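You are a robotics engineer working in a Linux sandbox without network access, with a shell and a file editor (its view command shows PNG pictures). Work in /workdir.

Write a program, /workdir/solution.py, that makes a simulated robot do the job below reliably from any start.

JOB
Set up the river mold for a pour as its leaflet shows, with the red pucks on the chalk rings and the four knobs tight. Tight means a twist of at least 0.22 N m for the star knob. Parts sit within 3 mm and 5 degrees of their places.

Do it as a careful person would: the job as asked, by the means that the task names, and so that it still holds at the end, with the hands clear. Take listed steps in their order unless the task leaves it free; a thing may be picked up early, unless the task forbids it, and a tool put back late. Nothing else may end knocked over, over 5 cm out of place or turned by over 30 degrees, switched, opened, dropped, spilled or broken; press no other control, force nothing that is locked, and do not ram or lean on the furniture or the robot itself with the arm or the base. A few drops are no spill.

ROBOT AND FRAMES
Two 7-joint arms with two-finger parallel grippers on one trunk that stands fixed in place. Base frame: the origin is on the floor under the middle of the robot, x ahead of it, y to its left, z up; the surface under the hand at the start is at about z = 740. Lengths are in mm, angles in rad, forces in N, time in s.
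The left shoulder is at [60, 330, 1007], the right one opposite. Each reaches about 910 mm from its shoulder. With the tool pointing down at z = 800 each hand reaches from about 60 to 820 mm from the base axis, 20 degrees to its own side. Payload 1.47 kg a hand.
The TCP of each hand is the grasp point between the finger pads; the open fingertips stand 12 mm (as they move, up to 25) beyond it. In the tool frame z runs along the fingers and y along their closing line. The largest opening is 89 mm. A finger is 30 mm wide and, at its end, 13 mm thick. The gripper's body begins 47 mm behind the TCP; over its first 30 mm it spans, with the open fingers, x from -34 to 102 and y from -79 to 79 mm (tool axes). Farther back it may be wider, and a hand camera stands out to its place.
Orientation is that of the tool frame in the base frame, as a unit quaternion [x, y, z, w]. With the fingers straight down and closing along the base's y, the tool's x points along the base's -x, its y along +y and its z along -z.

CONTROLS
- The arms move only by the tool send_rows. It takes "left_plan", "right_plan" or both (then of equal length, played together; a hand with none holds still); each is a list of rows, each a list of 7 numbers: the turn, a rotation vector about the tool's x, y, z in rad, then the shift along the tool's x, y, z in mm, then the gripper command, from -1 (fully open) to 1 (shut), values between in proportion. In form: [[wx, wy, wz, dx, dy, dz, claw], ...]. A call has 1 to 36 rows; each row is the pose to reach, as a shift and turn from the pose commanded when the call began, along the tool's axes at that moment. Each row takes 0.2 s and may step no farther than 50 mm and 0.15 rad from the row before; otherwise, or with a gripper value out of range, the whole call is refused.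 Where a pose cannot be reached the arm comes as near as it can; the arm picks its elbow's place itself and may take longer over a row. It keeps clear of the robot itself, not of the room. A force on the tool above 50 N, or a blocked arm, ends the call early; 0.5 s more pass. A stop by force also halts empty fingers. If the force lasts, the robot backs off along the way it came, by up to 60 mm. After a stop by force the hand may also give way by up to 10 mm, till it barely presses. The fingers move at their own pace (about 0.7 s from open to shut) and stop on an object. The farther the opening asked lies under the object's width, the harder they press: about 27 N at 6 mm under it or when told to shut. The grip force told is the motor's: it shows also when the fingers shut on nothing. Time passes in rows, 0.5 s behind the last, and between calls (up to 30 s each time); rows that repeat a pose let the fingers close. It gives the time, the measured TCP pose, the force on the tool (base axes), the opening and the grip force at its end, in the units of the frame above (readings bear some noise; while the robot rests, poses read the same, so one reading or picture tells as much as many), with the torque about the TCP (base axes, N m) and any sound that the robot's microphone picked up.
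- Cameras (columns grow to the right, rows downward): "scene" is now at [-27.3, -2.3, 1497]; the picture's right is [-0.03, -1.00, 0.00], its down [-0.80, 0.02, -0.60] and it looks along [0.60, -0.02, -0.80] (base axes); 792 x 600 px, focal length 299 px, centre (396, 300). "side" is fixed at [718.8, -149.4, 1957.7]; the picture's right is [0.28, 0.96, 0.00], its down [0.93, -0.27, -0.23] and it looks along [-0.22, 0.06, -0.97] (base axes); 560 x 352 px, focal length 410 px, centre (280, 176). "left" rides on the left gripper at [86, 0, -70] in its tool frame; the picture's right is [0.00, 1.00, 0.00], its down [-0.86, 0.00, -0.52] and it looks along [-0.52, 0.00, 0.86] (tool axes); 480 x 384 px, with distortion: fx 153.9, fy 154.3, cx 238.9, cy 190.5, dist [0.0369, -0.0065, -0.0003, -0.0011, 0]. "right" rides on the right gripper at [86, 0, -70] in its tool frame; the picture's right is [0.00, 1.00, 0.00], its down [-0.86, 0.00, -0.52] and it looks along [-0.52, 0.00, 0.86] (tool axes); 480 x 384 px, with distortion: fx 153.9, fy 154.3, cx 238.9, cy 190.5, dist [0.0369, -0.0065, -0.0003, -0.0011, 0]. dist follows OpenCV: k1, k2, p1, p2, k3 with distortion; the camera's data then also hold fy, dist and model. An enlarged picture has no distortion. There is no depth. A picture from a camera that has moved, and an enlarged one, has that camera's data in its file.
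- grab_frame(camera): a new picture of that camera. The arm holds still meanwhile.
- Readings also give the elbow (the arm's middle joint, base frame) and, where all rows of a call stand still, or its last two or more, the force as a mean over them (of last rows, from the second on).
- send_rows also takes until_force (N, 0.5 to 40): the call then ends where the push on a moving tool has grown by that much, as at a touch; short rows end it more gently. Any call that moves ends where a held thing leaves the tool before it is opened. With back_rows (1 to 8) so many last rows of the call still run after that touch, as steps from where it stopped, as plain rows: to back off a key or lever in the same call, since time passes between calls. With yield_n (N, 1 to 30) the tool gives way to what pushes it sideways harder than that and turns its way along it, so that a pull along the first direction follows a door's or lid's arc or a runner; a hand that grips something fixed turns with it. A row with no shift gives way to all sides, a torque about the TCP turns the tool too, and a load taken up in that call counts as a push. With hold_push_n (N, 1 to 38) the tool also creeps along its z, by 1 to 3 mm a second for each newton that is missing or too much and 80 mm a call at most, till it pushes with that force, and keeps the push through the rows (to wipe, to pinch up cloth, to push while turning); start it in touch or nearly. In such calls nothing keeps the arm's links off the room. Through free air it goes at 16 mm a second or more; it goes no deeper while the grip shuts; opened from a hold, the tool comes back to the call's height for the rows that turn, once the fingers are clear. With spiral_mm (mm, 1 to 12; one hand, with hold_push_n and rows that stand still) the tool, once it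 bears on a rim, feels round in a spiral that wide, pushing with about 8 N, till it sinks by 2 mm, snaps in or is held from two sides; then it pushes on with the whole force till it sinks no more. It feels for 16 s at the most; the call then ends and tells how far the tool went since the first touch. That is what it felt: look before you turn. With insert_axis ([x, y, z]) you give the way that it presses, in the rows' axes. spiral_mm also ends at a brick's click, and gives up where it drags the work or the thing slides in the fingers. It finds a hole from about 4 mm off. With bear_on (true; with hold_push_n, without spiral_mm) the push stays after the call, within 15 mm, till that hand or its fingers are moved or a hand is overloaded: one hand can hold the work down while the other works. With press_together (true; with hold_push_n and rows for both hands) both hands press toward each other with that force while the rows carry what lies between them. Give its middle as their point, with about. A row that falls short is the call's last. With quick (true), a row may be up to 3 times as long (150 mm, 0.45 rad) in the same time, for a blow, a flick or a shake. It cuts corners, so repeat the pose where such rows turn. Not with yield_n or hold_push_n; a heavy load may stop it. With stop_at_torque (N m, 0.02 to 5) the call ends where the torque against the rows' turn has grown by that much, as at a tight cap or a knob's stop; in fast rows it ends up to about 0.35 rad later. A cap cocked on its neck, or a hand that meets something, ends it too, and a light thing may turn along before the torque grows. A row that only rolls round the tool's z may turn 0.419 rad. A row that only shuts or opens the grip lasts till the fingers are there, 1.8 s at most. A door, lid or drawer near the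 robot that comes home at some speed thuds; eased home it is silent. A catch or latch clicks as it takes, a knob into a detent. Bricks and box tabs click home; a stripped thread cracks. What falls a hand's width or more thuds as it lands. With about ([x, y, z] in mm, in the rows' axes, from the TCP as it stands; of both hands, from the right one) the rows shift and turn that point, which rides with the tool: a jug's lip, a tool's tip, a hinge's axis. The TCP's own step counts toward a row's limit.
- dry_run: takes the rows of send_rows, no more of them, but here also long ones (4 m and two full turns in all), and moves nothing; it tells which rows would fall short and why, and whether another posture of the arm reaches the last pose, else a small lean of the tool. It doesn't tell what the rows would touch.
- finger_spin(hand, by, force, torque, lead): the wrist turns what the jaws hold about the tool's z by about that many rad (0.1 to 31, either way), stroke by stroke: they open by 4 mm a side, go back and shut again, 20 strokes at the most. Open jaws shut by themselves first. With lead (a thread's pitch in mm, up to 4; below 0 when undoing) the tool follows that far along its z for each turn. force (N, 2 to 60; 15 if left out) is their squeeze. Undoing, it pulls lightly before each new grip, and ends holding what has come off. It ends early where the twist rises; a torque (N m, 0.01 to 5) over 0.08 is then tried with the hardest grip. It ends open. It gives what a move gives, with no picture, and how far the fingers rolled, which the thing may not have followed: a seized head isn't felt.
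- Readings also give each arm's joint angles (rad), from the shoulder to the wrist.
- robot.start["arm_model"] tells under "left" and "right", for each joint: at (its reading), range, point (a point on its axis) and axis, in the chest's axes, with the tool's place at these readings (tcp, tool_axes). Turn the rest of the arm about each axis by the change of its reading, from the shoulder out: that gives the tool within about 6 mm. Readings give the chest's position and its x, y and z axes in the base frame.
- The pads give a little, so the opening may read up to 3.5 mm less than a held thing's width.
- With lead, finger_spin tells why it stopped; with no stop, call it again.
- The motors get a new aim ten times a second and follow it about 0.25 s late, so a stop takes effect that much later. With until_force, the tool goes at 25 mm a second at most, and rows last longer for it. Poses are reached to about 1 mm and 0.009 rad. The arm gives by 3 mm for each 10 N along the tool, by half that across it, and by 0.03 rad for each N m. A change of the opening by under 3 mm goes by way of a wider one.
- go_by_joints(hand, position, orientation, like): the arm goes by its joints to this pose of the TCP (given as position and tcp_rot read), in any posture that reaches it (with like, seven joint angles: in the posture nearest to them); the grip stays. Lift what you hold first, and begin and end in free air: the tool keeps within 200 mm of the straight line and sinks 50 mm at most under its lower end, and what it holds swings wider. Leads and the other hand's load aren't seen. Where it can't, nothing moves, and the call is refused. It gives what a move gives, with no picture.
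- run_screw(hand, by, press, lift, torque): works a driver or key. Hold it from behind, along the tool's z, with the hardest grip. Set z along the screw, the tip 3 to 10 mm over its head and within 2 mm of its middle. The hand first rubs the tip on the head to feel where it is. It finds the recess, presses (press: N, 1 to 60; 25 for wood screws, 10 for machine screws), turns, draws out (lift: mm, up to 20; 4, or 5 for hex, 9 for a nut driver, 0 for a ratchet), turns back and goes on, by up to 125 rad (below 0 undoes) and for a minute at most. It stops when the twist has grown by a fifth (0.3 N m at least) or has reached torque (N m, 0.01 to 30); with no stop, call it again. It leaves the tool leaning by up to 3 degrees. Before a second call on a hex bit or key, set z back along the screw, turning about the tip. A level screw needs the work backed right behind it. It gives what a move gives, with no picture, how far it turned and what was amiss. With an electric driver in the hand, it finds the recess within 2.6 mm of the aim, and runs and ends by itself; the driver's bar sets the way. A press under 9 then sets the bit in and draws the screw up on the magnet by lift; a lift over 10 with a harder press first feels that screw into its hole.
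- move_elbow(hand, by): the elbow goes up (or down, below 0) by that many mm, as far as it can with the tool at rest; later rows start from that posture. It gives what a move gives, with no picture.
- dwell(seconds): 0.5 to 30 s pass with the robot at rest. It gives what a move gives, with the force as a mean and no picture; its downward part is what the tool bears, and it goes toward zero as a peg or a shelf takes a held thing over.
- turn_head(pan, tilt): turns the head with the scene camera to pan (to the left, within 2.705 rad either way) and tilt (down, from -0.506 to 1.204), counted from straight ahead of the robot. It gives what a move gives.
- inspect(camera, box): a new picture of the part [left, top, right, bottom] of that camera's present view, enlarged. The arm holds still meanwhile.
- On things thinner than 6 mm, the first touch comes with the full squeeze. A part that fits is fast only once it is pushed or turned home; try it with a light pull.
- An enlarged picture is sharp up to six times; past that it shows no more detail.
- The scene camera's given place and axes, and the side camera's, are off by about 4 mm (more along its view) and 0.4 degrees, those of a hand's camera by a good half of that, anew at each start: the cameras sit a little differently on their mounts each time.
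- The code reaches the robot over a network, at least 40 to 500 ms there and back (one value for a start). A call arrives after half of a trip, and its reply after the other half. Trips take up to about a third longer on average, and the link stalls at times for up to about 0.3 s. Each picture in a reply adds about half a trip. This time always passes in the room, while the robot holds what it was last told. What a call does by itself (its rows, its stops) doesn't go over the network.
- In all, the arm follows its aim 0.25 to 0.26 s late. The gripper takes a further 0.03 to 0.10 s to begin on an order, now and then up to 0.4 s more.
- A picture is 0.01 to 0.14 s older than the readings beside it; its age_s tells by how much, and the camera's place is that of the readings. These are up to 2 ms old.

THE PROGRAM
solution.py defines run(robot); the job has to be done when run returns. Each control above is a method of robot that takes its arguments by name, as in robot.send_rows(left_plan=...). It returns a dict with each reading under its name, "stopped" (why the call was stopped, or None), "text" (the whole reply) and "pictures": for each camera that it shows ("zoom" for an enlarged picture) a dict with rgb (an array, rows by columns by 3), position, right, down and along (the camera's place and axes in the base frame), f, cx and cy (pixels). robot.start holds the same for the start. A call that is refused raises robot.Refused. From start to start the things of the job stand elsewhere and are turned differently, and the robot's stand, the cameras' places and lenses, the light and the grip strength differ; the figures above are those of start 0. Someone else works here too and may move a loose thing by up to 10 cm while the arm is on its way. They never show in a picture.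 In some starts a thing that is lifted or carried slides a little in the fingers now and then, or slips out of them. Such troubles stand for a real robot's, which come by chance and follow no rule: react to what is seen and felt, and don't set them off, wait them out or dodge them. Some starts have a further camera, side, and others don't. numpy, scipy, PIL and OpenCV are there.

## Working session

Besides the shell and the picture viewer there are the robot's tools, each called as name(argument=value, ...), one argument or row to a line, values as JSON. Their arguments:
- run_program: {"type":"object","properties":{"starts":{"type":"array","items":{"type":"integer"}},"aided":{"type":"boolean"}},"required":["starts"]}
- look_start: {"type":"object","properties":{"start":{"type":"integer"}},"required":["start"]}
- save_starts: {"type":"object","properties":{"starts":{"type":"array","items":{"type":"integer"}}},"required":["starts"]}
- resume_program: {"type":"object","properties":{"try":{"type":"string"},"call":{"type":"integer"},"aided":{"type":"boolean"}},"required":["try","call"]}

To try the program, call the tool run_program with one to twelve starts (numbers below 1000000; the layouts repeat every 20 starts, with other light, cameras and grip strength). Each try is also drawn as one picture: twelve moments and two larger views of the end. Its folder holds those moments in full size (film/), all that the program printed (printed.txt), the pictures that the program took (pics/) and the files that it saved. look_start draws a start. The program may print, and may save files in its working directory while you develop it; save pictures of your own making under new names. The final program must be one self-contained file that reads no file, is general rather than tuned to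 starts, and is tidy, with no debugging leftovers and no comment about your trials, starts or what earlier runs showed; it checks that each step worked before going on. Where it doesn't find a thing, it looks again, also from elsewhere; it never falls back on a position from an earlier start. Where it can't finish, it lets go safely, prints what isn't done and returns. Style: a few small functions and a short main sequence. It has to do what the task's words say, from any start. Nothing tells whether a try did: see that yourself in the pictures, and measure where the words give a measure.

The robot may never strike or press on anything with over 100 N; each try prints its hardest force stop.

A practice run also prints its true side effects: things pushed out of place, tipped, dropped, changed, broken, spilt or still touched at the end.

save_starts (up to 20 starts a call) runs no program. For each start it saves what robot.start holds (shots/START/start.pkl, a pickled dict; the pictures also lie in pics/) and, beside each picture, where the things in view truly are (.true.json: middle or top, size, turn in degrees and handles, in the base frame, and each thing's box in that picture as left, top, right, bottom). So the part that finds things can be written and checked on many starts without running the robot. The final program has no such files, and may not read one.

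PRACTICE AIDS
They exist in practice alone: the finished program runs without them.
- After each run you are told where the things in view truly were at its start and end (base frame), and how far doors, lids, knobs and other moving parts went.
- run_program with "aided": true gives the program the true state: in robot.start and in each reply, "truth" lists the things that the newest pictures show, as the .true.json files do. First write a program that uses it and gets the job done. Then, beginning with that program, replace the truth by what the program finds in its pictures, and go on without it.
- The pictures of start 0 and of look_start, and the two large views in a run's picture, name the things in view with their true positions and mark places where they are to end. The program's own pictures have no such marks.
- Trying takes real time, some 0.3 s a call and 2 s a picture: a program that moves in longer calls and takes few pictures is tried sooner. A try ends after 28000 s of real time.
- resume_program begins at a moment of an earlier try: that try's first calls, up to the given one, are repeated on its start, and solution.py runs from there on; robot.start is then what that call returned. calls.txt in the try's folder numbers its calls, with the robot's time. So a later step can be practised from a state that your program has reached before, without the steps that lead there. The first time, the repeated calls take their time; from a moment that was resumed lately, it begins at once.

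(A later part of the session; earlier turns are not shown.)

run_program(
  starts=[120,121,122,123,124,125,126,127,128,129,130,131],
)

```text
start 120: the program ran to its end; ended at 1701 s after 872 calls; force stops 0; side effects: none; picture: runs/035_start120/film.png
truly, at the start (base frame, mm): long mold wall middle [552.0, 166.0, 762.0], turned 8.0 degrees; short mold wall middle [526.0, 296.0, 762.0], turned -90.0 degrees; walnut slab middle [499.0, -283.0, 751.0], turned -3.0 degrees; clamp bar middle [550.0, -477.0, 748.0], turned 95.0 degrees; long mold wall middle [621.0, 240.0, 762.0], turned 0.0 degrees; short mold wall middle [473.0, 448.0, 762.0], turned -171.0 degrees; walnut slab middle [579.0, -381.0, 751.0], turned 177.0 degrees; clamp bar middle [522.0, -568.0, 748.0], turned 89.0 degrees; hold-down puck middle [394.0, 267.0, 751.0], turned -28.0 degrees; hold-down puck middle [593.0, 348.0, 751.0], turned 151.0 degrees; hold-down puck middle [723.0, 369.0, 751.0], turned -177.0 degrees; hold-down puck middle [368.0, 171.0, 751.0], turned -3.0 degrees; bubble level middle [522.0, 363.0, 747.0], turned -9.0 degrees; star knob middle [695.0, -13.0, 750.0], turned 96.0 degrees; star knob middle [738.0, 75.0, 750.0], turned -113.0 degrees; star knob middle [756.0, -225.0, 750.0], turned -170.0 degrees
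truly, at the end (base frame, mm): long mold wall middle [581.0, -80.0, 775.0], turned 90.0 degrees; short mold wall middle [515.0, 56.0, 775.0], turned -90.0 degrees; walnut slab middle [552.0, -79.0, 770.0], turned 90.0 degrees; clamp bar middle [515.0, -155.0, 811.0], turned 90.0 degrees; long mold wall middle [449.0, -80.0, 775.0], turned -90.0 degrees; short mold wall middle [514.0, -216.0, 775.0], turned 90.0 degrees; walnut slab middle [479.0, -79.0, 770.0], turned -90.0 degrees; clamp bar middle [516.0, -4.0, 811.0], turned 90.0 degrees; hold-down puck middle [559.0, -155.0, 792.0], turned -68.0 degrees; hold-down puck middle [471.0, -154.0, 792.0], turned 81.0 degrees; hold-down puck middle [561.0, -5.0, 792.0], turned 103.0 degrees; hold-down puck middle [470.0, -4.0, 792.0], turned -23.0 degrees; bubble level middle [422.0, -80.0, 761.0], turned -59.0 degrees; star knob middle [605.0, -155.0, 829.0], turned 64.0 degrees; star knob middle [605.0, -5.0, 829.0], turned -78.0 degrees; star knob middle [425.0, -5.0, 829.0], turned -149.0 degrees
Trying again with a long wall: a long wall is not where it was.

start 121: the program ran to its end; ended at 1825 s after 755 calls; force stops 0; side effects: none; picture: runs/035_start121/film.png
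truly, at the start (base frame, mm): long mold wall middle [540.0, 229.0, 762.0], turned 7.0 degrees; short mold wall middle [483.0, 425.0, 762.0], turned -3.0 degrees; walnut slab middle [524.0, -208.0, 751.0], turned -2.0 degrees; clamp bar middle [494.0, -381.0, 748.0], turned 85.0 degrees; long mold wall middle [561.0, 314.0, 762.0], turned 10.0 degrees; short mold wall middle [736.0, 442.0, 762.0], turned -156.0 degrees; walnut slab middle [539.0, -292.0, 751.0], turned -180.0 degrees; clamp bar middle [622.0, -506.0, 748.0], turned -48.0 degrees; hold-down puck middle [396.0, 450.0, 751.0], turned -164.0 degrees; hold-down puck middle [555.0, 506.0, 751.0], turned 45.0 degrees; hold-down puck middle [604.0, 400.0, 751.0], turned 73.0 degrees; hold-down puck middle [410.0, 519.0, 751.0], turned 51.0 degrees; bubble level middle [592.0, 452.0, 747.0], turned -160.0 degrees; star knob middle [706.0, 169.0, 750.0], turned 2.0 degrees; star knob middle [702.0, 82.0, 750.0], turned 45.0 degrees; star knob middle [699.0, -91.0, 750.0], turned -153.0 degrees
truly, at the end (base frame, mm): long mold wall middle [581.0, 20.0, 775.0], turned 90.0 degrees; short mold wall middle [515.0, -116.0, 775.0], turned -90.0 degrees; walnut slab middle [552.0, 19.0, 770.0], turned 90.0 degrees; clamp bar middle [515.0, -54.0, 811.0], turned 90.0 degrees; long mold wall middle [449.0, 20.0, 775.0], turned -90.0 degrees; short mold wall middle [515.0, 157.0, 775.0], turned -90.0 degrees; walnut slab middle [478.0, 21.0, 770.0], turned -90.0 degrees; clamp bar middle [514.0, 96.0, 811.0], turned 90.0 degrees; hold-down puck middle [471.0, 95.0, 792.0], turned 145.0 degrees; hold-down puck middle [559.0, -55.0, 792.0], turned -14.0 degrees; hold-down puck middle [560.0, 95.0, 792.0],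 turned 24.0 degrees; hold-down puck middle [469.0, -54.0, 792.0], turned -19.0 degrees; bubble level middle [422.0, 21.0, 761.0], turned 137.0 degrees; star knob middle [425.0, -55.0, 829.0], turned -79.0 degrees; star knob middle [605.0, 95.0, 829.0], turned -5.0 degrees; star knob middle [425.0, 95.0, 829.0], turned -157.0 degrees
Trying again with a short wall: a short wall is not where it was.

start 122: the program ran to its end; ended at 1858 s after 805 calls; force stops 0; side effects: none; picture: runs/035_start122/film.png
truly, at the start (base frame, mm): long mold wall middle [714.0, 167.0, 762.0], turned 87.0 degrees; short mold wall middle [623.0, 471.0, 762.0], turned -149.0 degrees; walnut slab middle [490.0, -233.0, 751.0], turned -173.0 degrees; clamp bar middle [424.0, -421.0, 748.0], turned -82.0 degrees; long mold wall middle [517.0, 230.0, 762.0], turned 0.0 degrees; short mold wall middle [530.0, 383.0, 762.0], turned -94.0 degrees; walnut slab middle [598.0, -326.0, 751.0], turned 0.0 degrees; clamp bar middle [425.0, -553.0, 748.0], turned 72.0 degrees; hold-down puck middle [489.0, 152.0, 751.0], turned 147.0 degrees; hold-down puck middle [515.0, 466.0, 751.0], turned 20.0 degrees; hold-down puck middle [378.0, 427.0, 751.0], turned -87.0 degrees; hold-down puck middle [459.0, 427.0, 751.0], turned 102.0 degrees; bubble level middle [586.0, 178.0, 747.0], turned -95.0 degrees; star knob middle [636.0, 91.0, 750.0], turned -14.0 degrees; star knob middle [332.0, -10.0, 750.0], turned 173.0 degrees; star knob middle [639.0, -133.0, 750.0], turned 103.0 degrees
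truly, at the end (base frame, mm): long mold wall middle [531.0, -30.0, 775.0], turned 90.0 degrees; short mold wall middle [466.0, -166.0, 775.0], turned 90.0 degrees; walnut slab middle [429.0, -30.0, 770.0], turned -90.0 degrees; clamp bar middle [464.0, 44.0, 811.0], turned -90.0 degrees; long mold wall middle [399.0, -30.0, 775.0], turned -90.0 degrees; short mold wall middle [465.0, 106.0, 775.0], turned -90.0 degrees; walnut slab middle [502.0, -29.0, 770.0], turned 90.0 degrees; clamp bar middle [464.0, -105.0, 811.0], turned 90.0 degrees; hold-down puck middle [510.0, -104.0, 792.0], turned -123.0 degrees; hold-down puck middle [420.0, -106.0, 792.0], turned -61.0 degrees; hold-down puck middle [420.0, 46.0, 792.0], turned -127.0 degrees; hold-down puck middle [509.0, 47.0, 792.0], turned 60.0 degrees; bubble level middle [372.0, -29.0, 761.0], turned -125.0 degrees; star knob middle [375.0, -105.0, 829.0], turned -79.0 degrees; star knob middle [555.0, 45.0, 829.0], turned -156.0 degrees; star knob middle [555.0, -105.0, 829.0], turned 67.0 degrees
Trying again with a puck: a puck is not where it was.

start 123: the program ran to its end; ended at 1595 s after 770 calls; force stops 0; side effects: none; picture: runs/035_start123/film.png
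truly, at the start (base frame, mm): long mold wall middle [505.0, 135.0, 762.0], turned 0.0 degrees; short mold wall middle [498.0, 401.0, 762.0], turned 10.0 degrees; walnut slab middle [709.0, -336.0, 751.0], turned 2.0 degrees; clamp bar middle [512.0, -489.0, 748.0], turned -97.0 degrees; long mold wall middle [592.0, 206.0, 762.0], turned 2.0 degrees; short mold wall middle [670.0, 331.0, 762.0], turned -131.0 degrees; walnut slab middle [502.0, -418.0, 751.0], turned 179.0 degrees; clamp bar middle [476.0, -581.0, 748.0], turned -75.0 degrees; hold-down puck middle [440.0, 304.0, 751.0], turned -106.0 degrees; hold-down puck middle [375.0, 398.0, 751.0], turned 81.0 degrees; hold-down puck middle [594.0, 92.0, 751.0], turned -91.0 degrees; hold-down puck middle [401.0, 173.0, 751.0], turned -170.0 degrees; bubble level middle [567.0, 271.0, 747.0], turned -170.0 degrees; star knob middle [642.0, 37.0, 750.0], turned -88.0 degrees; star knob middle [685.0, -27.0, 750.0], turned 85.0 degrees; star knob middle [610.0, -168.0, 750.0], turned -5.0 degrees
truly, at the end (base frame, mm): long mold wall middle [531.0, -80.0, 775.0], turned 90.0 degrees; short mold wall middle [465.0, -216.0, 775.0], turned -90.0 degrees; walnut slab middle [502.0, -79.0, 770.0], turned 90.0 degrees; clamp bar middle [466.0, -156.0, 811.0], turned -90.0 degrees; long mold wall middle [399.0, -80.0, 775.0], turned -90.0 degrees; short mold wall middle [465.0, 56.0, 775.0], turned -90.0 degrees; walnut slab middle [428.0, -80.0, 770.0], turned -90.0 degrees; clamp bar middle [466.0, -5.0, 811.0], turned -90.0 degrees; hold-down puck middle [420.0, -6.0, 792.0], turned -152.0 degrees; hold-down puck middle [510.0, -6.0, 792.0], turned 30.0 degrees; hold-down puck middle [509.0, -155.0,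 792.0], turned -119.0 degrees; hold-down puck middle [421.0, -155.0, 792.0], turned 159.0 degrees; bubble level middle [373.0, -80.0, 761.0], turned 139.0 degrees; star knob middle [375.0, -155.0, 829.0], turned -152.0 degrees; star knob middle [555.0, -155.0, 829.0], turned 62.0 degrees; star knob middle [555.0, -5.0, 829.0], turned -15.0 degrees

start 124: the program ran to its end; ended at 1651 s after 762 calls; force stops 0; side effects: none; picture: runs/035_start124/film.png
truly, at the start (base frame, mm): long mold wall middle [559.0, 182.0, 762.0], turned -2.0 degrees; short mold wall middle [552.0, 320.0, 762.0], turned -96.0 degrees; walnut slab middle [512.0, -240.0, 751.0], turned -11.0 degrees; clamp bar middle [497.0, -411.0, 748.0], turned 87.0 degrees; long mold wall middle [564.0, 222.0, 762.0], turned 0.0 degrees; short mold wall middle [680.0, 350.0, 762.0], turned -26.0 degrees; walnut slab middle [540.0, -334.0, 751.0], turned 179.0 degrees; clamp bar middle [678.0, -507.0, 748.0], turned -119.0 degrees; hold-down puck middle [514.0, 400.0, 751.0], turned 161.0 degrees; hold-down puck middle [566.0, 368.0, 751.0], turned -43.0 degrees; hold-down puck middle [389.0, 337.0, 751.0], turned 169.0 degrees; hold-down puck middle [371.0, 163.0, 751.0], turned -23.0 degrees; bubble level middle [425.0, 412.0, 747.0], turned -114.0 degrees; star knob middle [721.0, 80.0, 750.0], turned 5.0 degrees; star knob middle [684.0, -21.0, 750.0], turned -71.0 degrees; star knob middle [687.0, -149.0, 750.0], turned -57.0 degrees
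truly, at the end (base frame, mm): long mold wall middle [581.0, -30.0, 775.0], turned 90.0 degrees; short mold wall middle [515.0, 106.0, 775.0], turned -90.0 degrees; walnut slab middle [551.0, -29.0, 770.0], turned 90.0 degrees; clamp bar middle [515.0, 45.0, 811.0], turned 90.0 degrees; long mold wall middle [449.0, -30.0, 775.0], turned -90.0 degrees; short mold wall middle [515.0, -166.0, 775.0], turned -90.0 degrees; walnut slab middle [478.0, -31.0, 770.0], turned -90.0 degrees; clamp bar middle [515.0, -104.0, 811.0], turned -90.0 degrees; hold-down puck middle [469.0, 44.0, 792.0], turned 121.0 degrees; hold-down puck middle [469.0, -106.0, 792.0], turned -93.0 degrees; hold-down puck middle [559.0, -105.0, 792.0], turned 130.0 degrees; hold-down puck middle [559.0, 46.0, 792.0], turned -43.0 degrees; bubble level middle [422.0, -30.0, 761.0], turned -164.0 degrees; star knob middle [425.0, -105.0, 829.0], turned -77.0 degrees; star knob middle [605.0, 45.0, 829.0], turned -83.0 degrees; star knob middle [605.0, -105.0, 829.0], turned -80.0 degrees

start 125: the program ran to its end; ended at 1605 s after 780 calls; force stops 0; side effects: none; picture: runs/035_start125/film.png
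truly, at the start (base frame, mm): long mold wall middle [507.0, 114.0, 762.0], turned 0.0 degrees; short mold wall middle [475.0, 213.0, 762.0], turned -83.0 degrees; walnut slab middle [456.0, -285.0, 751.0], turned -6.0 degrees; clamp bar middle [449.0, -456.0, 748.0], turned -95.0 degrees; long mold wall middle [472.0, 157.0, 762.0], turned 2.0 degrees; short mold wall middle [680.0, 365.0, 762.0], turned -53.0 degrees; walnut slab middle [517.0, -380.0, 751.0], turned 175.0 degrees; clamp bar middle [545.0, -585.0, 748.0], turned -140.0 degrees; hold-down puck middle [425.0, 370.0, 751.0], turned 167.0 degrees; hold-down puck middle [380.0, 290.0, 751.0], turned 121.0 degrees; hold-down puck middle [592.0, 232.0, 751.0], turned -37.0 degrees; hold-down puck middle [356.0, 352.0, 751.0], turned -168.0 degrees; bubble level middle [575.0, 381.0, 747.0], turned -54.0 degrees; star knob middle [642.0, -301.0, 750.0], turned 1.0 degrees; star knob middle [627.0, -96.0, 750.0], turned 160.0 degrees; star knob middle [610.0, -22.0, 750.0], turned -115.0 degrees
truly, at the end (base frame, mm): long mold wall middle [531.0, -80.0, 775.0], turned 90.0 degrees; short mold wall middle [465.0, -216.0, 775.0], turned -90.0 degrees; walnut slab middle [499.0, -80.0, 770.0], turned 91.0 degrees; clamp bar middle [466.0, -5.0, 811.0], turned -90.0 degrees; long mold wall middle [399.0, -80.0, 775.0], turned -90.0 degrees; short mold wall middle [465.0, 56.0, 775.0], turned -90.0 degrees; walnut slab middle [429.0, -79.0, 770.0], turned -90.0 degrees; clamp bar middle [466.0, -155.0, 811.0], turned -90.0 degrees; hold-down puck middle [419.0, -154.0, 792.0], turned 106.0 degrees; hold-down puck middle [509.0, -4.0, 792.0], turned 92.0 degrees; hold-down puck middle [420.0, -5.0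, 792.0], turned -87.0 degrees; hold-down puck middle [509.0, -155.0, 792.0], turned 142.0 degrees; bubble level middle [371.0, -80.0, 761.0], turned -114.0 degrees; star knob middle [555.0, -155.0, 829.0], turned -7.0 degrees; star knob middle [375.0, -5.0, 829.0], turned -150.0 degrees; star knob middle [555.0, -5.0, 829.0], turned -148.0 degrees

start 126: the program ran to its end; ended at 2040 s after 928 calls; force stops 0; side effects: none; picture: runs/035_start126/film.png
truly, at the start (base frame, mm): long mold wall middle [584.0, 48.0, 762.0], turned 1.0 degrees; short mold wall middle [422.0, 344.0, 762.0], turned 57.0 degrees; walnut slab middle [595.0, -390.0, 751.0], turned -10.0 degrees; clamp bar middle [499.0, -568.0, 748.0], turned -88.0 degrees; long mold wall middle [546.0, 93.0, 762.0], turned -4.0 degrees; short mold wall middle [721.0, 222.0, 762.0], turned -131.0 degrees; walnut slab middle [576.0, -496.0, 751.0], turned -176.0 degrees; clamp bar middle [508.0, -655.0, 748.0], turned 108.0 degrees; hold-down puck middle [618.0, 199.0, 751.0], turned 124.0 degrees; hold-down puck middle [401.0, 214.0, 751.0], turned 113.0 degrees; hold-down puck middle [489.0, 3.0, 751.0], turned -166.0 degrees; hold-down puck middle [548.0, 148.0, 751.0], turned 101.0 degrees; bubble level middle [585.0, 274.0, 747.0], turned -89.0 degrees; star knob middle [815.0, 79.0, 750.0], turned 60.0 degrees; star knob middle [687.0, -24.0, 750.0], turned 154.0 degrees; star knob middle [705.0, -89.0, 750.0], turned -121.0 degrees
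truly, at the end (base frame, mm): long mold wall middle [581.0, -180.0, 775.0], turned 90.0 degrees; short mold wall middle [516.0, -316.0, 775.0], turned 90.0 degrees; walnut slab middle [551.0, -181.0, 770.0], turned 90.0 degrees; clamp bar middle [516.0, -255.0, 811.0], turned -90.0 degrees; long mold wall middle [449.0, -180.0, 775.0], turned -90.0 degrees; short mold wall middle [515.0, -44.0, 775.0], turned -90.0 degrees; walnut slab middle [479.0, -181.0, 770.0], turned -90.0 degrees; clamp bar middle [516.0, -105.0, 811.0], turned 90.0 degrees; hold-down puck middle [559.0, -255.0, 792.0], turned 61.0 degrees; hold-down puck middle [470.0, -256.0, 792.0], turned 62.0 degrees; hold-down puck middle [471.0, -105.0, 792.0], turned 103.0 degrees; hold-down puck middle [559.0, -105.0, 792.0], turned 81.0 degrees; bubble level middle [422.0, -179.0, 761.0], turned -139.0 degrees; star knob middle [605.0, -255.0, 829.0], turned 58.0 degrees; star knob middle [425.0, -105.0, 829.0], turned 137.0 degrees; star knob middle [605.0, -105.0, 829.0], turned -157.0 degrees
Trying again with a puck: a puck is not where it was.
Trying again with a puck: a puck does not stand upright where it was let go.

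start 127: the program ran to its end; ended at 3446 s after 1618 calls; force stops 0; side effects: none; picture: runs/035_start127/film.png
truly, at the start (base frame, mm): long mold wall middle [598.0, 88.0, 762.0], turned -6.0 degrees; short mold wall middle [787.0, 238.0, 762.0], turned 69.0 degrees; walnut slab middle [555.0, -326.0, 751.0], turned 1.0 degrees; clamp bar middle [570.0, -498.0, 748.0], turned -105.0 degrees; long mold wall middle [605.0, 137.0, 762.0], turned 0.0 degrees; short mold wall middle [670.0, 378.0, 762.0], turned 57.0 degrees; walnut slab middle [568.0, -405.0, 751.0], turned -175.0 degrees; clamp bar middle [637.0, -587.0, 748.0], turned -94.0 degrees; hold-down puck middle [489.0, 214.0, 751.0], turned 32.0 degrees; hold-down puck middle [435.0, 180.0, 751.0], turned -169.0 degrees; hold-down puck middle [449.0, 273.0, 751.0], turned 154.0 degrees; hold-down puck middle [629.0, 283.0, 751.0], turned 80.0 degrees; bubble level middle [672.0, 195.0, 747.0], turned -113.0 degrees; star knob middle [711.0, -229.0, 750.0], turned 72.0 degrees; star knob middle [707.0, -3.0, 750.0], turned -95.0 degrees; star knob middle [750.0, -133.0, 750.0], turned -102.0 degrees
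truly, at the end (base frame, mm): long mold wall middle [631.0, -129.0, 775.0], turned 90.0 degrees; short mold wall middle [566.0, -266.0, 775.0], turned 90.0 degrees; walnut slab middle [601.0, -130.0, 770.0], turned 90.0 degrees; clamp bar middle [565.0, -205.0, 811.0], turned -90.0 degrees; long mold wall middle [499.0, -129.0, 775.0], turned -90.0 degrees; short mold wall middle [565.0, 7.0, 775.0], turned 90.0 degrees; walnut slab middle [528.0, -130.0, 770.0], turned -90.0 degrees; clamp bar middle [564.0, -54.0, 811.0], turned -90.0 degrees; hold-down puck middle [610.0, -204.0, 792.0], turned -45.0 degrees; hold-down puck middle [520.0, -205.0, 792.0], turned 153.0 degrees; hold-down puck middle [519.0, -55.0, 792.0], turned 140.0 degrees; hold-down puck middle [609.0, -55.0, 792.0], turned 49.0 degrees; bubble level middle [472.0, -129.0, 761.0], turned -154.0 degrees; star knob middle [655.0, -55.0, 829.0], turned 60.0 degrees; star knob middle [475.0, -55.0, 829.0], turned -81.0 degrees; star knob middle [475.0, -205.0, 829.0], turned -84.0 degrees
Trying again with a long wall: a long wall has slipped from the fingers.
Trying again with a short wall: a short wall does not go into its place.
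Trying again with a short wall: a short wall does not go into its place.
Trying again with a short wall: stopped in row 2 (left hand): the held thing left the tool; the commanded pose is now the measured one.
Trying again with a short wall: a short wall does not go into its place.
Trying again with a short wall: stopped in row 1 (right hand): the held thing left the tool; the commanded pose is now the measured one.
Trying again with a slab: stopped in row 4 (right hand): the held thing left the tool; the commanded pose is now the measured one.
Trying again with a slab: stopped (right hand): the held thing left the tool; the commanded pose is now the measured one.
Trying again with a puck: a puck is not where it was.

start 128: the program ran to its end; ended at 2134 s after 885 calls; force stops 0; side effects: none; picture: runs/035_start128/film.png
truly, at the start (base frame, mm): long mold wall middle [501.0, 161.0, 762.0], turned 0.0 degrees; short mold wall middle [299.0, 398.0, 762.0], turned 161.0 degrees; walnut slab middle [396.0, -230.0, 751.0], turned 3.0 degrees; clamp bar middle [460.0, -432.0, 748.0], turned -82.0 degrees; long mold wall middle [455.0, 237.0, 762.0], turned 0.0 degrees; short mold wall middle [655.0, 330.0, 762.0], turned -38.0 degrees; walnut slab middle [476.0, -354.0, 751.0], turned 177.0 degrees; clamp bar middle [409.0, -557.0, 748.0], turned -112.0 degrees; hold-down puck middle [290.0, 156.0, 751.0], turned 38.0 degrees; hold-down puck middle [363.0, 280.0, 751.0], turned -42.0 degrees; hold-down puck middle [533.0, 380.0, 751.0], turned -162.0 degrees; hold-down puck middle [383.0, 338.0, 751.0], turned -111.0 degrees; bubble level middle [514.0, 321.0, 747.0], turned -150.0 degrees; star knob middle [672.0, 217.0, 750.0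], turned 48.0 degrees; star knob middle [622.0, -47.0, 750.0], turned -38.0 degrees; star knob middle [609.0, 72.0, 750.0], turned -68.0 degrees
truly, at the end (base frame, mm): long mold wall middle [481.0, -30.0, 775.0], turned 90.0 degrees; short mold wall middle [414.0, -166.0, 775.0], turned 90.0 degrees; walnut slab middle [452.0, -29.0, 770.0], turned 90.0 degrees; clamp bar middle [414.0, 44.0, 811.0], turned -90.0 degrees; long mold wall middle [349.0, -30.0, 775.0], turned -90.0 degrees; short mold wall middle [414.0, 106.0, 775.0], turned -90.0 degrees; walnut slab middle [378.0, -31.0, 770.0], turned -90.0 degrees; clamp bar middle [414.0, -105.0, 811.0], turned -90.0 degrees; hold-down puck middle [459.0, -104.0, 792.0], turned 68.0 degrees; hold-down puck middle [370.0, 44.0, 792.0], turned -52.0 degrees; hold-down puck middle [370.0, -105.0, 792.0], turned 138.0 degrees; hold-down puck middle [460.0, 46.0, 792.0], turned -152.0 degrees; bubble level middle [322.0, -30.0, 761.0], turned 160.0 degrees; star knob middle [505.0, -105.0, 829.0], turned -4.0 degrees; star knob middle [505.0, 45.0, 829.0], turned -80.0 degrees; star knob middle [325.0, -105.0, 829.0], turned -151.0 degrees
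Trying again with a short wall: stopped (left hand): the held thing left the tool; the commanded pose is now the measured one.
Trying again with a slab: stopped in row 4 (right hand): the held thing left the tool; the commanded pose is now the measured one.
Trying again with a knob: stopped in row 4 (left hand): the held thing left the tool; the commanded pose is now the measured one.

start 129: the program ran to its end; ended at 1865 s after 871 calls; force stops 0; side effects: none; picture: runs/035_start129/film.png
truly, at the start (base frame, mm): long mold wall middle [429.0, 113.0, 762.0], turned -91.0 degrees; short mold wall middle [528.0, 60.0, 762.0], turned -81.0 degrees; walnut slab middle [610.0, -350.0, 751.0], turned -7.0 degrees; clamp bar middle [626.0, -523.0, 748.0], turned -94.0 degrees; long mold wall middle [606.0, 134.0, 762.0], turned -2.0 degrees; short mold wall middle [667.0, 232.0, 762.0], turned 143.0 degrees; walnut slab middle [616.0, -452.0, 751.0], turned 179.0 degrees; clamp bar middle [692.0, -589.0, 748.0], turned -85.0 degrees; hold-down puck middle [654.0, 80.0, 751.0], turned -161.0 degrees; hold-down puck middle [491.0, 261.0, 751.0], turned -59.0 degrees; hold-down puck middle [620.0, 327.0, 751.0], turned -65.0 degrees; hold-down puck middle [486.0, 333.0, 751.0], turned 68.0 degrees; bubble level middle [796.0, 134.0, 747.0], turned 165.0 degrees; star knob middle [551.0, 243.0, 750.0], turned -107.0 degrees; star knob middle [778.0, -143.0, 750.0], turned -105.0 degrees; star knob middle [716.0, -136.0, 750.0], turned 112.0 degrees
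truly, at the end (base frame, mm): long mold wall middle [631.0, -130.0, 775.0], turned 90.0 degrees; short mold wall middle [565.0, -266.0, 775.0], turned 90.0 degrees; walnut slab middle [602.0, -129.0, 770.0], turned 90.0 degrees; clamp bar middle [566.0, -205.0, 811.0], turned -90.0 degrees; long mold wall middle [499.0, -130.0, 775.0], turned -90.0 degrees; short mold wall middle [565.0, 6.0, 775.0], turned 90.0 degrees; walnut slab middle [528.0, -130.0, 770.0], turned -90.0 degrees; clamp bar middle [565.0, -56.0, 811.0], turned -90.0 degrees; hold-down puck middle [610.0, -205.0, 792.0], turned 179.0 degrees; hold-down puck middle [609.0, -56.0, 792.0], turned -89.0 degrees; hold-down puck middle [520.0, -56.0, 792.0], turned -105.0 degrees; hold-down puck middle [520.0, -206.0, 792.0], turned 18.0 degrees; bubble level middle [472.0, -130.0, 761.0], turned 144.0 degrees; star knob middle [475.0, -55.0, 829.0], turned -154.0 degrees; star knob middle [475.0, -205.0, 829.0], turned -77.0 degrees; star knob middle [655.0, -205.0, 829.0], turned 66.0 degrees
Trying again with a short wall: a short wall is not where it was.

start 130: the program ran to its end; ended at 2534 s after 1072 calls; force stops 0; side effects: none; picture: runs/035_start130/film.png
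truly, at the start (base frame, mm): long mold wall middle [664.0, 175.0, 762.0], turned -8.0 degrees; short mold wall middle [497.0, 337.0, 762.0], turned 171.0 degrees; walnut slab middle [489.0, -256.0, 751.0], turned 178.0 degrees; clamp bar middle [576.0, -398.0, 748.0], turned -93.0 degrees; long mold wall middle [586.0, 246.0, 762.0], turned 2.0 degrees; short mold wall middle [698.0, 356.0, 762.0], turned -154.0 degrees; walnut slab middle [511.0, -330.0, 751.0], turned -1.0 degrees; clamp bar middle [667.0, -477.0, 748.0], turned 74.0 degrees; hold-down puck middle [429.0, 396.0, 751.0], turned -37.0 degrees; hold-down puck middle [555.0, 405.0, 751.0], turned -36.0 degrees; hold-down puck middle [462.0, 464.0, 751.0], turned 116.0 degrees; hold-down puck middle [713.0, 482.0, 751.0], turned -87.0 degrees; bubble level middle [551.0, 299.0, 747.0], turned 103.0 degrees; star knob middle [618.0, 328.0, 750.0], turned -116.0 degrees; star knob middle [685.0, -141.0, 750.0], turned 106.0 degrees; star knob middle [678.0, -217.0, 750.0], turned -5.0 degrees
truly, at the end (base frame, mm): long mold wall middle [449.0, -30.0, 775.0], turned 90.0 degrees; short mold wall middle [515.0, -166.0, 775.0], turned -90.0 degrees; walnut slab middle [479.0, -29.0, 770.0], turned -90.0 degrees; clamp bar middle [514.0, 45.0, 811.0], turned 90.0 degrees; long mold wall middle [581.0, -30.0, 775.0], turned 90.0 degrees; short mold wall middle [515.0, 106.0, 775.0], turned 90.0 degrees; walnut slab middle [552.0, -30.0, 770.0], turned 90.0 degrees; clamp bar middle [516.0, -105.0, 811.0], turned 90.0 degrees; hold-down puck middle [559.0, 44.0, 792.0], turned -79.0 degrees; hold-down puck middle [559.0, -106.0, 792.0], turned -85.0 degrees; hold-down puck middle [471.0, 46.0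, 792.0], turned 64.0 degrees; hold-down puck middle [470.0, -105.0, 792.0], turned -147.0 degrees; bubble level middle [422.0, -30.0, 761.0], turned 63.0 degrees; star knob middle [605.0, 45.0, 829.0], turned -153.0 degrees; star knob middle [605.0, -105.0, 829.0], turned 68.0 degrees; star knob middle [425.0, -105.0, 829.0], turned 64.0 degrees
Trying again with a long wall: stopped in row 5 (left hand): the held thing left the tool; the commanded pose is now the measured one.
Trying again with a short wall: stopped in row 4 (left hand): the held thing left the tool; the commanded pose is now the measured one.
Trying again with a clamp bar: stopped (right hand): the held thing left the tool; the commanded pose is now the measured one.

start 131: the program ran to its end; ended at 2008 s after 829 calls; force stops 0; side effects: none; picture: runs/035_start131/film.png
truly, at the start (base frame, mm): long mold wall middle [518.0, 251.0, 762.0], turned -3.0 degrees; short mold wall middle [394.0, 385.0, 762.0], turned -81.0 degrees; walnut slab middle [452.0, -222.0, 751.0], turned 0.0 degrees; clamp bar middle [531.0, -504.0, 748.0], turned 70.0 degrees; long mold wall middle [515.0, 310.0, 762.0], turned 0.0 degrees; short mold wall middle [450.0, 544.0, 762.0], turned -103.0 degrees; walnut slab middle [484.0, -315.0, 751.0], turned 175.0 degrees; clamp bar middle [450.0, -394.0, 748.0], turned 82.0 degrees; hold-down puck middle [613.0, 440.0, 751.0], turned -159.0 degrees; hold-down puck middle [454.0, 455.0, 751.0], turned -133.0 degrees; hold-down puck middle [332.0, 165.0, 751.0], turned 42.0 degrees; hold-down puck middle [350.0, 516.0, 751.0], turned 53.0 degrees; bubble level middle [396.0, 440.0, 747.0], turned -136.0 degrees; star knob middle [513.0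, 401.0, 750.0], turned 134.0 degrees; star knob middle [732.0, -208.0, 750.0], turned -72.0 degrees; star knob middle [624.0, -139.0, 750.0], turned 120.0 degrees
truly, at the end (base frame, mm): long mold wall middle [399.0, 20.0, 775.0], turned -90.0 degrees; short mold wall middle [465.0, 156.0, 775.0], turned 90.0 degrees; walnut slab middle [502.0, 21.0, 770.0], turned 90.0 degrees; clamp bar middle [464.0, -55.0, 811.0], turned 90.0 degrees; long mold wall middle [531.0, 20.0, 775.0], turned 90.0 degrees; short mold wall middle [465.0, -116.0, 775.0], turned -90.0 degrees; walnut slab middle [428.0, 21.0, 770.0], turned -90.0 degrees; clamp bar middle [465.0, 94.0, 811.0], turned 90.0 degrees; hold-down puck middle [509.0, 95.0, 792.0], turned 161.0 degrees; hold-down puck middle [421.0, 95.0, 792.0], turned 177.0 degrees; hold-down puck middle [509.0, -55.0, 792.0], turned 42.0 degrees; hold-down puck middle [419.0, -54.0, 792.0], turned -27.0 degrees; bubble level middle [372.0, 21.0, 761.0], turned 168.0 degrees; star knob middle [375.0, 95.0, 829.0], turned 66.0 degrees; star knob middle [555.0, -55.0, 829.0], turned -84.0 degrees; star knob middle [555.0, 95.0, 829.0], turned 135.0 degrees
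Trying again with a long wall: stopped in row 1 (left hand): the held thing left the tool; the commanded pose is now the measured one.
Trying again with a short wall: stopped (left hand): the held thing left the tool; the commanded pose is now the measured one.
```

```bash
cd /workdir && cat dev/ends.py && python3 dev/ends.py 035 && ls runs/035_start125 runs/035_start125/film && cat dev/p.py
```

```text
"""ends.py prefix: a close crop of the mold in the last hand-camera picture of each try"""
import sys,glob,cv2,json,numpy as np
ims=[]
for d in sorted(glob.glob(f'/workdir/runs/{sys.argv[1]}*')):
    ps=sorted(glob.glob(d+'/pics/*zoom.png'), key=lambda p:int(p.split('/')[-1].split('_')[0]))
    i=cv2.imread(ps[-4]); h,w=i.shape[:2]
    i=cv2.resize(i,(w*400//h,400),interpolation=cv2.INTER_AREA); i=cv2.resize(i,(500,400))
    cv2.putText(i,d.split('_')[-1],(4,18),0,.6,(0,255,255),2); ims.append(i)
while len(ims)%4: ims.append(ims[0]*0)
cv2.imwrite('/workdir/dev/a.png',np.vstack([np.hstack(ims[k:k+4]) for k in range(0,len(ims),4)]))
runs/035_start125:
calls.txt
film
film.png
pics
printed.txt
solution.py

runs/035_start125/film:
00_0s.png
01_61s.png
02_131s.png
03_168s.png
04_236s.png
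05_326s.png
06_463s.png
07_636s.png
08_928s.png
09_1120s.png
10_1355s.png
11_1605s.png
"""p.py run first_call last_call | run c1,c2,...: montage of the zoom pictures of these calls"""
import sys,glob,cv2,numpy as np
d=glob.glob(f'/workdir/runs/{sys.argv[1]}*')[0]
calls=[l.split() for l in open(d+'/calls.txt')]
insp=[int(c[0]) for c in calls if c[3]=='inspect']
ps=sorted(glob.glob(d+'/pics/*zoom.png'), key=lambda p:int(p.split('/')[-1].split('_')[0]))
off=len(insp)-len(ps); print(len(insp),len(ps))
want=[int(a) for a in sys.argv[2].split(',')] if len(sys.argv)==3 else range(int(sys.argv[2]),int(sys.argv[3])+1)
ims=[]
for c,p in zip(insp[off:],ps):
    if c in want:
        i=cv2.imread(p); i=cv2.resize(i,(i.shape[1]*320//i.shape[0],320),interpolation=cv2.INTER_AREA); cv2.putText(i,f'{c} {p.split("/")[-1][:-9]}',(4,16),0,.55,(0,255,255),2); ims.append(i)
rows=[[]];W=2000
for i in ims:
    if sum(x.shape[1] for x in rows[-1])+i.shape[1]>W and rows[-1]: rows.append([])
    rows[-1].append(i)
rows=[np.hstack(r) for r in rows]; W=max(r.shape[1] for r in rows)
cv2.imwrite('/workdir/dev/a.png',np.vstack([np.pad(r,((0,0),(0,W-r.shape[1]),(0,0))) for r in rows]))
```

View /workdir/dev/a.png

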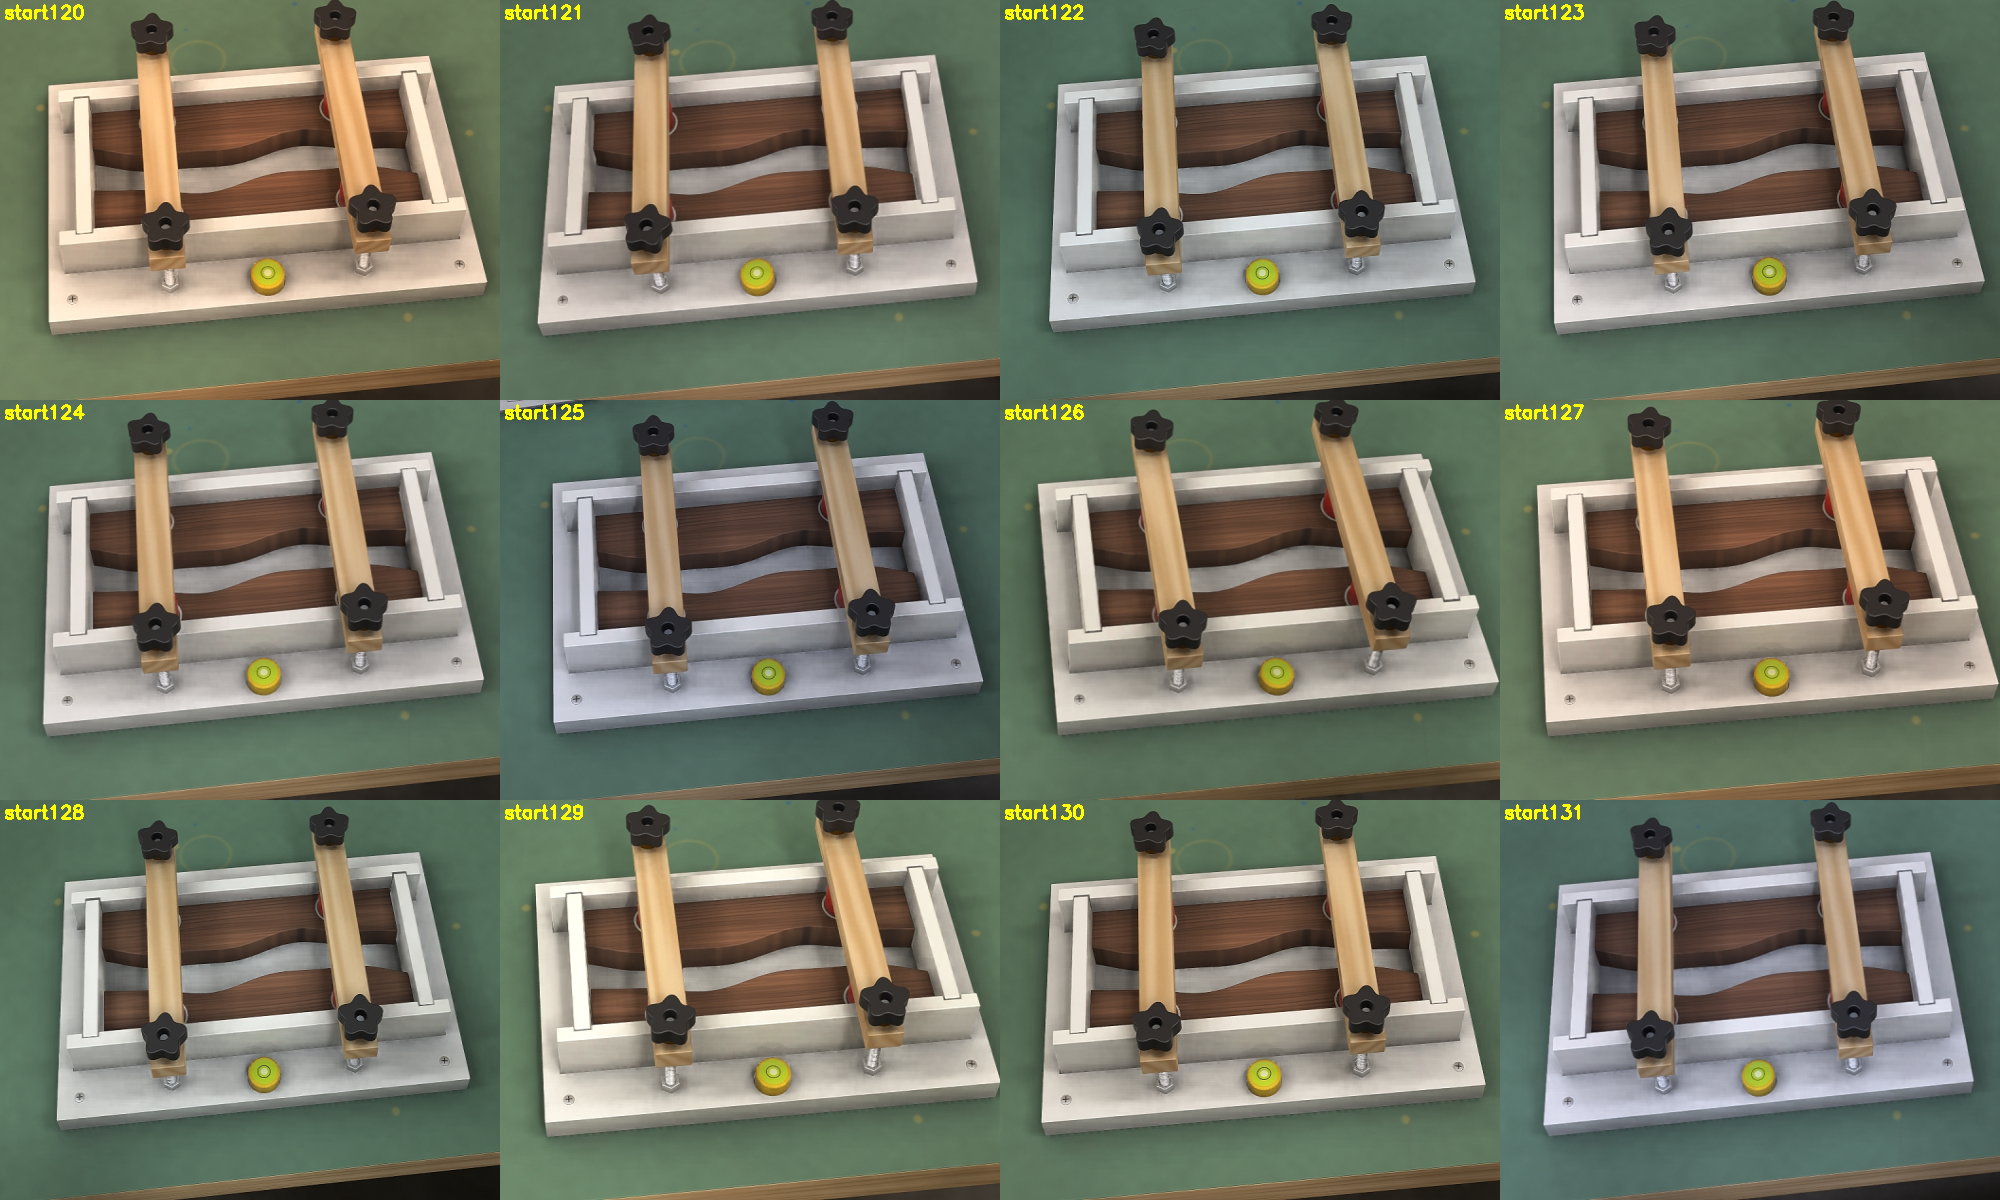

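```bash
cd /workdir && head -5 runs/035_start125/calls.txt && awk '{print $1,$2,$4,$5,$6,$7}' runs/035_start125/calls.txt | cut -c1-90 | sed -n 150,330p | awk '{printf "%s | ", $0; if (NR%3==0) print ""}'; cat src/dbg.py
```

```text
1 1.1 s turn_head
2 1.2 s grab_frame
3 3.6 s go_by_joints
4 5.4 s go_by_joints
5 8.4 s go_by_joints
150 258.5 inspect    | 151 258.7 inspect    | 152 259.1 inspect    | 
153 260.9 send_rows    | 154 262.5 send_rows    | 155 263.5 send_rows    | 
156 263.6 inspect    | 157 263.8 inspect    | 158 264.1 inspect    | 
159 267.0 send_rows    | 160 269.0 go_by_joints    | 161 270.9 send_rows    | 
162 271.0 inspect    | 163 275.5 send_rows    | 164 275.6 inspect    | 
165 276.6 send_rows    | 166 278.3 send_rows    | 167 279.8 send_rows    | 
168 281.2 send_rows    | 169 282.6 send_rows    | 170 284.7 go_by_joints    | 
171 284.8 inspect    | 172 285.0 inspect    | 173 285.3 inspect    | 
174 290.0 send_rows    | 175 290.1 inspect    | 176 290.3 inspect    | 
177 290.6 inspect    | 178 291.9 send_rows    | 179 294.7 send_rows    | 
180 294.8 inspect    | 181 295.0 inspect    | 182 295.4 inspect    | 
183 297.1 send_rows    | 184 298.5 send_rows    | 185 299.4 send_rows    | 
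186 299.4 inspect    | 187 299.6 inspect    | 188 300.0 inspect    | 
189 302.2 send_rows    | 190 304.8 go_by_joints    | 191 305.8 send_rows    | 
192 308.7 send_rows    | 193 308.8 inspect    | 194 311.0 send_rows    | 
195 314.6 send_rows    | 196 316.2 send_rows    | 197 316.3 inspect    | 
198 316.6 inspect    | 199 316.8 inspect    | 200 317.2 inspect    | 
201 319.4 send_rows    | 202 320.4 go_by_joints    | 203 321.2 send_rows    | 
204 324.1 send_rows    | 205 324.2 inspect    | 206 326.4 send_rows    | 
207 330.1 send_rows    | 208 331.6 send_rows    | 209 331.8 inspect    | 
210 332.0 inspect    | 211 332.2 inspect    | 212 332.6 inspect    | 
213 335.2 send_rows    | 214 336.4 go_by_joints    | 215 337.8 send_rows    | 
216 337.9 inspect    | 217 342.4 send_rows    | 218 342.5 inspect    | 
219 343.5 send_rows    | 220 344.9 send_rows    | 221 346.0 send_rows    | 
222 347.4 send_rows    | 223 349.2 send_rows    | 224 351.5 go_by_joints    | 
225 351.6 inspect    | 226 351.8 inspect    | 227 352.2 inspect    | 
228 356.9 send_rows    | 229 357.0 inspect    | 230 357.2 inspect    | 
231 357.6 inspect    | 232 358.9 send_rows    | 233 361.2 send_rows    | 
234 361.3 inspect    | 235 361.4 inspect    | 236 361.8 inspect    | 
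237 363.6 send_rows    | 238 365.0 send_rows    | 239 365.8 send_rows    | 
240 365.9 inspect    | 241 366.1 inspect    | 242 366.4 inspect    | 
243 368.2 send_rows    | 244 370.5 go_by_joints    | 245 371.5 send_rows    | 
246 374.5 send_rows    | 247 374.6 inspect    | 248 376.7 send_rows    | 
249 380.3 send_rows    | 250 381.9 send_rows    | 251 382.0 inspect    | 
252 382.3 inspect    | 253 382.5 inspect    | 254 382.9 inspect    | 
255 384.4 send_rows    | 256 386.4 go_by_joints    | 257 386.5 inspect    | 
258 390.9 go_by_joints    | 259 391.0 inspect    | 260 393.5 go_by_joints    | 
261 395.7 go_by_joints    | 262 395.8 inspect    | 263 396.0 inspect    | 
264 396.1 inspect    | 265 396.3 inspect    | 266 406.1 go_by_joints    | 
267 407.6 go_by_joints    | 268 409.4 send_rows    | 269 409.4 inspect    | 
270 412.7 send_rows    | 271 412.8 inspect    | 272 413.9 send_rows    | 
273 415.4 send_rows    | 274 416.4 send_rows    | 275 417.8 send_rows    | 
276 417.9 inspect    | 277 418.1 inspect    | 278 418.4 inspect    | 
279 419.8 send_rows    | 280 421.2 send_rows    | 281 422.2 send_rows    | 
282 422.3 inspect    | 283 422.5 inspect    | 284 422.8 inspect    | 
285 436.9 send_rows    | 286 438.5 go_by_joints    | 287 440.8 go_by_joints    | 
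288 443.5 go_by_joints    | 289 444.5 send_rows    | 290 444.6 inspect    | 
291 449.0 send_rows    | 292 449.1 inspect    | 293 450.3 send_rows    | 
294 451.8 send_rows    | 295 452.8 send_rows    | 296 454.1 send_rows    | 
297 455.6 send_rows    | 298 458.1 go_by_joints    | 299 458.2 inspect    | 
300 458.3 inspect    | 301 458.7 inspect    | 302 462.9 send_rows    | 
303 463.0 inspect    | 304 463.1 inspect    | 305 463.5 inspect    | 
306 464.6 send_rows    | 307 466.8 send_rows    | 308 466.9 inspect    | 
309 467.1 inspect    | 310 467.4 inspect    | 311 469.0 send_rows    | 
312 469.1 inspect    | 313 469.2 inspect    | 314 469.6 inspect    | 
315 471.2 send_rows    | 316 472.6 send_rows    | 317 473.4 send_rows    | 
318 473.5 inspect    | 319 473.6 inspect    | 320 473.9 inspect    | 
321 482.2 send_rows    | 322 483.9 go_by_joints    | 323 484.9 send_rows    | 
324 485.0 inspect    | 325 489.4 send_rows    | 326 489.5 inspect    | 
327 490.6 send_rows    | 328 492.2 send_rows    | 329 493.4 send_rows    | 
330 494.9 send_rows    | import pickle, time  #DBG
np.set_printoptions(precision=2, suppress=True, linewidth=220)  #DBG
class DBG:  #DBG
    n = 0; t = 0; log = []; truth = []; k = 0; t0 = time.time()  #DBG
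    def say(*a):  #DBG
        with open('log.txt', 'a') as f: print(f'[{DBG.t:.0f}s #{DBG.n}]', *a, file=f)  #DBG
    def pic(name, reply): DBG.truth = reply.get('truth', [])  #DBG
    def reply(arm, r):  #DBG
        DBG.t = r['t']; DBG.n = getattr(arm.robot, '_n', 0)  #DBG
        known = ('t', 'left_', 'right_', 'chest', 'head pan', 'left joints allow', 'right joints allow')  #DBG
        extra = [l for l in r['text'].split('\n') if not l.startswith(('t:', 'stops so far') + known[1:])]  #DBG
        if extra: DBG.say('   >', arm.side, ' | '.join(extra).replace("; the commanded pose now lies on the row's line, as far along as the tool got", '').replace('the force on the tool changed by as much as was asked', 'touch'), r[arm.side + '_wrist_force'], r[arm.side + '_ft_torque'])  #DBG
    def fit(tag, shape, frame, share, pictures, solids):  #DBG
        ims = []  #DBG
        for p in pictures:  #DBG
            im = np.clip(p.image * 215, 0, 255).astype(np.uint8)[..., ::-1].copy()  #DBG
            keep = shape.shown_from(carry_points(inverse(frame), p.frame[:3, 3])) & p.sees(carry_points(frame, shape.points), solids)  #DBG
            for u in p.project(carry_points(frame, shape.points[keep])): cv2.circle(im, (int(u[0] * 16 - 8), int(u[1] * 16 - 8)), 14, (255, 0, 255), -1, cv2.LINE_AA, 4)  #DBG
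            ims.append(cv2.resize(im, (im.shape[1] * 384 // im.shape[0], 384), interpolation=cv2.INTER_AREA))  #DBG
        DBG.k += 1; im = np.hstack(ims); cv2.putText(im, f'{DBG.k} {tag} {shape.name} {share:.2f} t={DBG.t:.0f}', (5, 18), 0, 0.55, (0, 255, 255), 2)  #DBG
        cv2.imwrite(f'd{DBG.k:03d}_{tag}.jpg', im, [1, 88])  #DBG
    hunts = 0; last_hunt = -99  #DBG
    def hunt(bench, shape, pictures, site):  #DBG
        if DBG.n - DBG.last_hunt > 22 and DBG.hunts < 8:  #DBG
            DBG.hunts += 1  #DBG
            pickle.dump(dict(shape=shape.name, site=site, leaflet=bench.leaflet, things=[(t.shape.name, t.frame) for t in bench.things()], truth=DBG.truth,  #DBG
                             pics=[p.__dict__ | {'image': p.image.astype(np.float16)} for p in pictures]), open(f'drop_{DBG.n:04d}.pkl', 'wb'))  #DBG
        DBG.last_hunt = DBG.n  #DBG
    def save(bench, name):  #DBG
        class P(pickle.Pickler):  #DBG
            def persistent_id(self, o): return 'robot' if o is bench.robot else o.name if isinstance(o, Shape) else '@' + o.__name__ if isinstance(o, type) and o.__module__ == DBG.__module__ else None  #DBG
        n = getattr(bench.robot, '_n', 0) - 1; DBG.say('SAVED', name, n)  #DBG
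        for c in [bench.head] + [a.camera for a in bench.arms]: c.lens = {k: v for k, v in c.lens.items() if k != 'rgb'} | {'rgb': np.zeros(c.lens['rgb'].shape[:2] + (0,))}  #DBG
        with open(f'state_{n}.pkl', 'wb') as f: P(f).dump(bench)  #DBG
    def load(robot, data):  #DBG
        import io, base64, zlib  #DBG
        shapes = {s.name: s for s in globals().values() if isinstance(s, Shape)}  #DBG
        class U(pickle.Unpickler):  #DBG
            def persistent_load(self, i): return robot if i == 'robot' else globals()[i[1:]] if i[0] == '@' else shapes[i]  #DBG
        b = U(io.BytesIO(zlib.decompress(base64.b64decode(data)))).load()  #DBG
        for p in b.parts: p.is_seated = getattr(p, 'is_seated', None) or bool(getattr(p, 'seat', None))  #DBG
        return b  #DBG
def six(d): return np.r_[d[:3], np.array(d[3:]) * 1000].round(1)  #DBG
```

```bash
cd /workdir && python3 dev/p.py 035_start125 187,197,199,209,211,241,253,257,259,269,283 && cat > solution.py <<'E'
def run(robot):
    r = robot.grab_frame(camera="scene")
    for t in r["truth"]:
        if "slab" in str(t) or "puck" in str(t) or "long" in str(t):
            print(t)
E
```

```text
361 361
```

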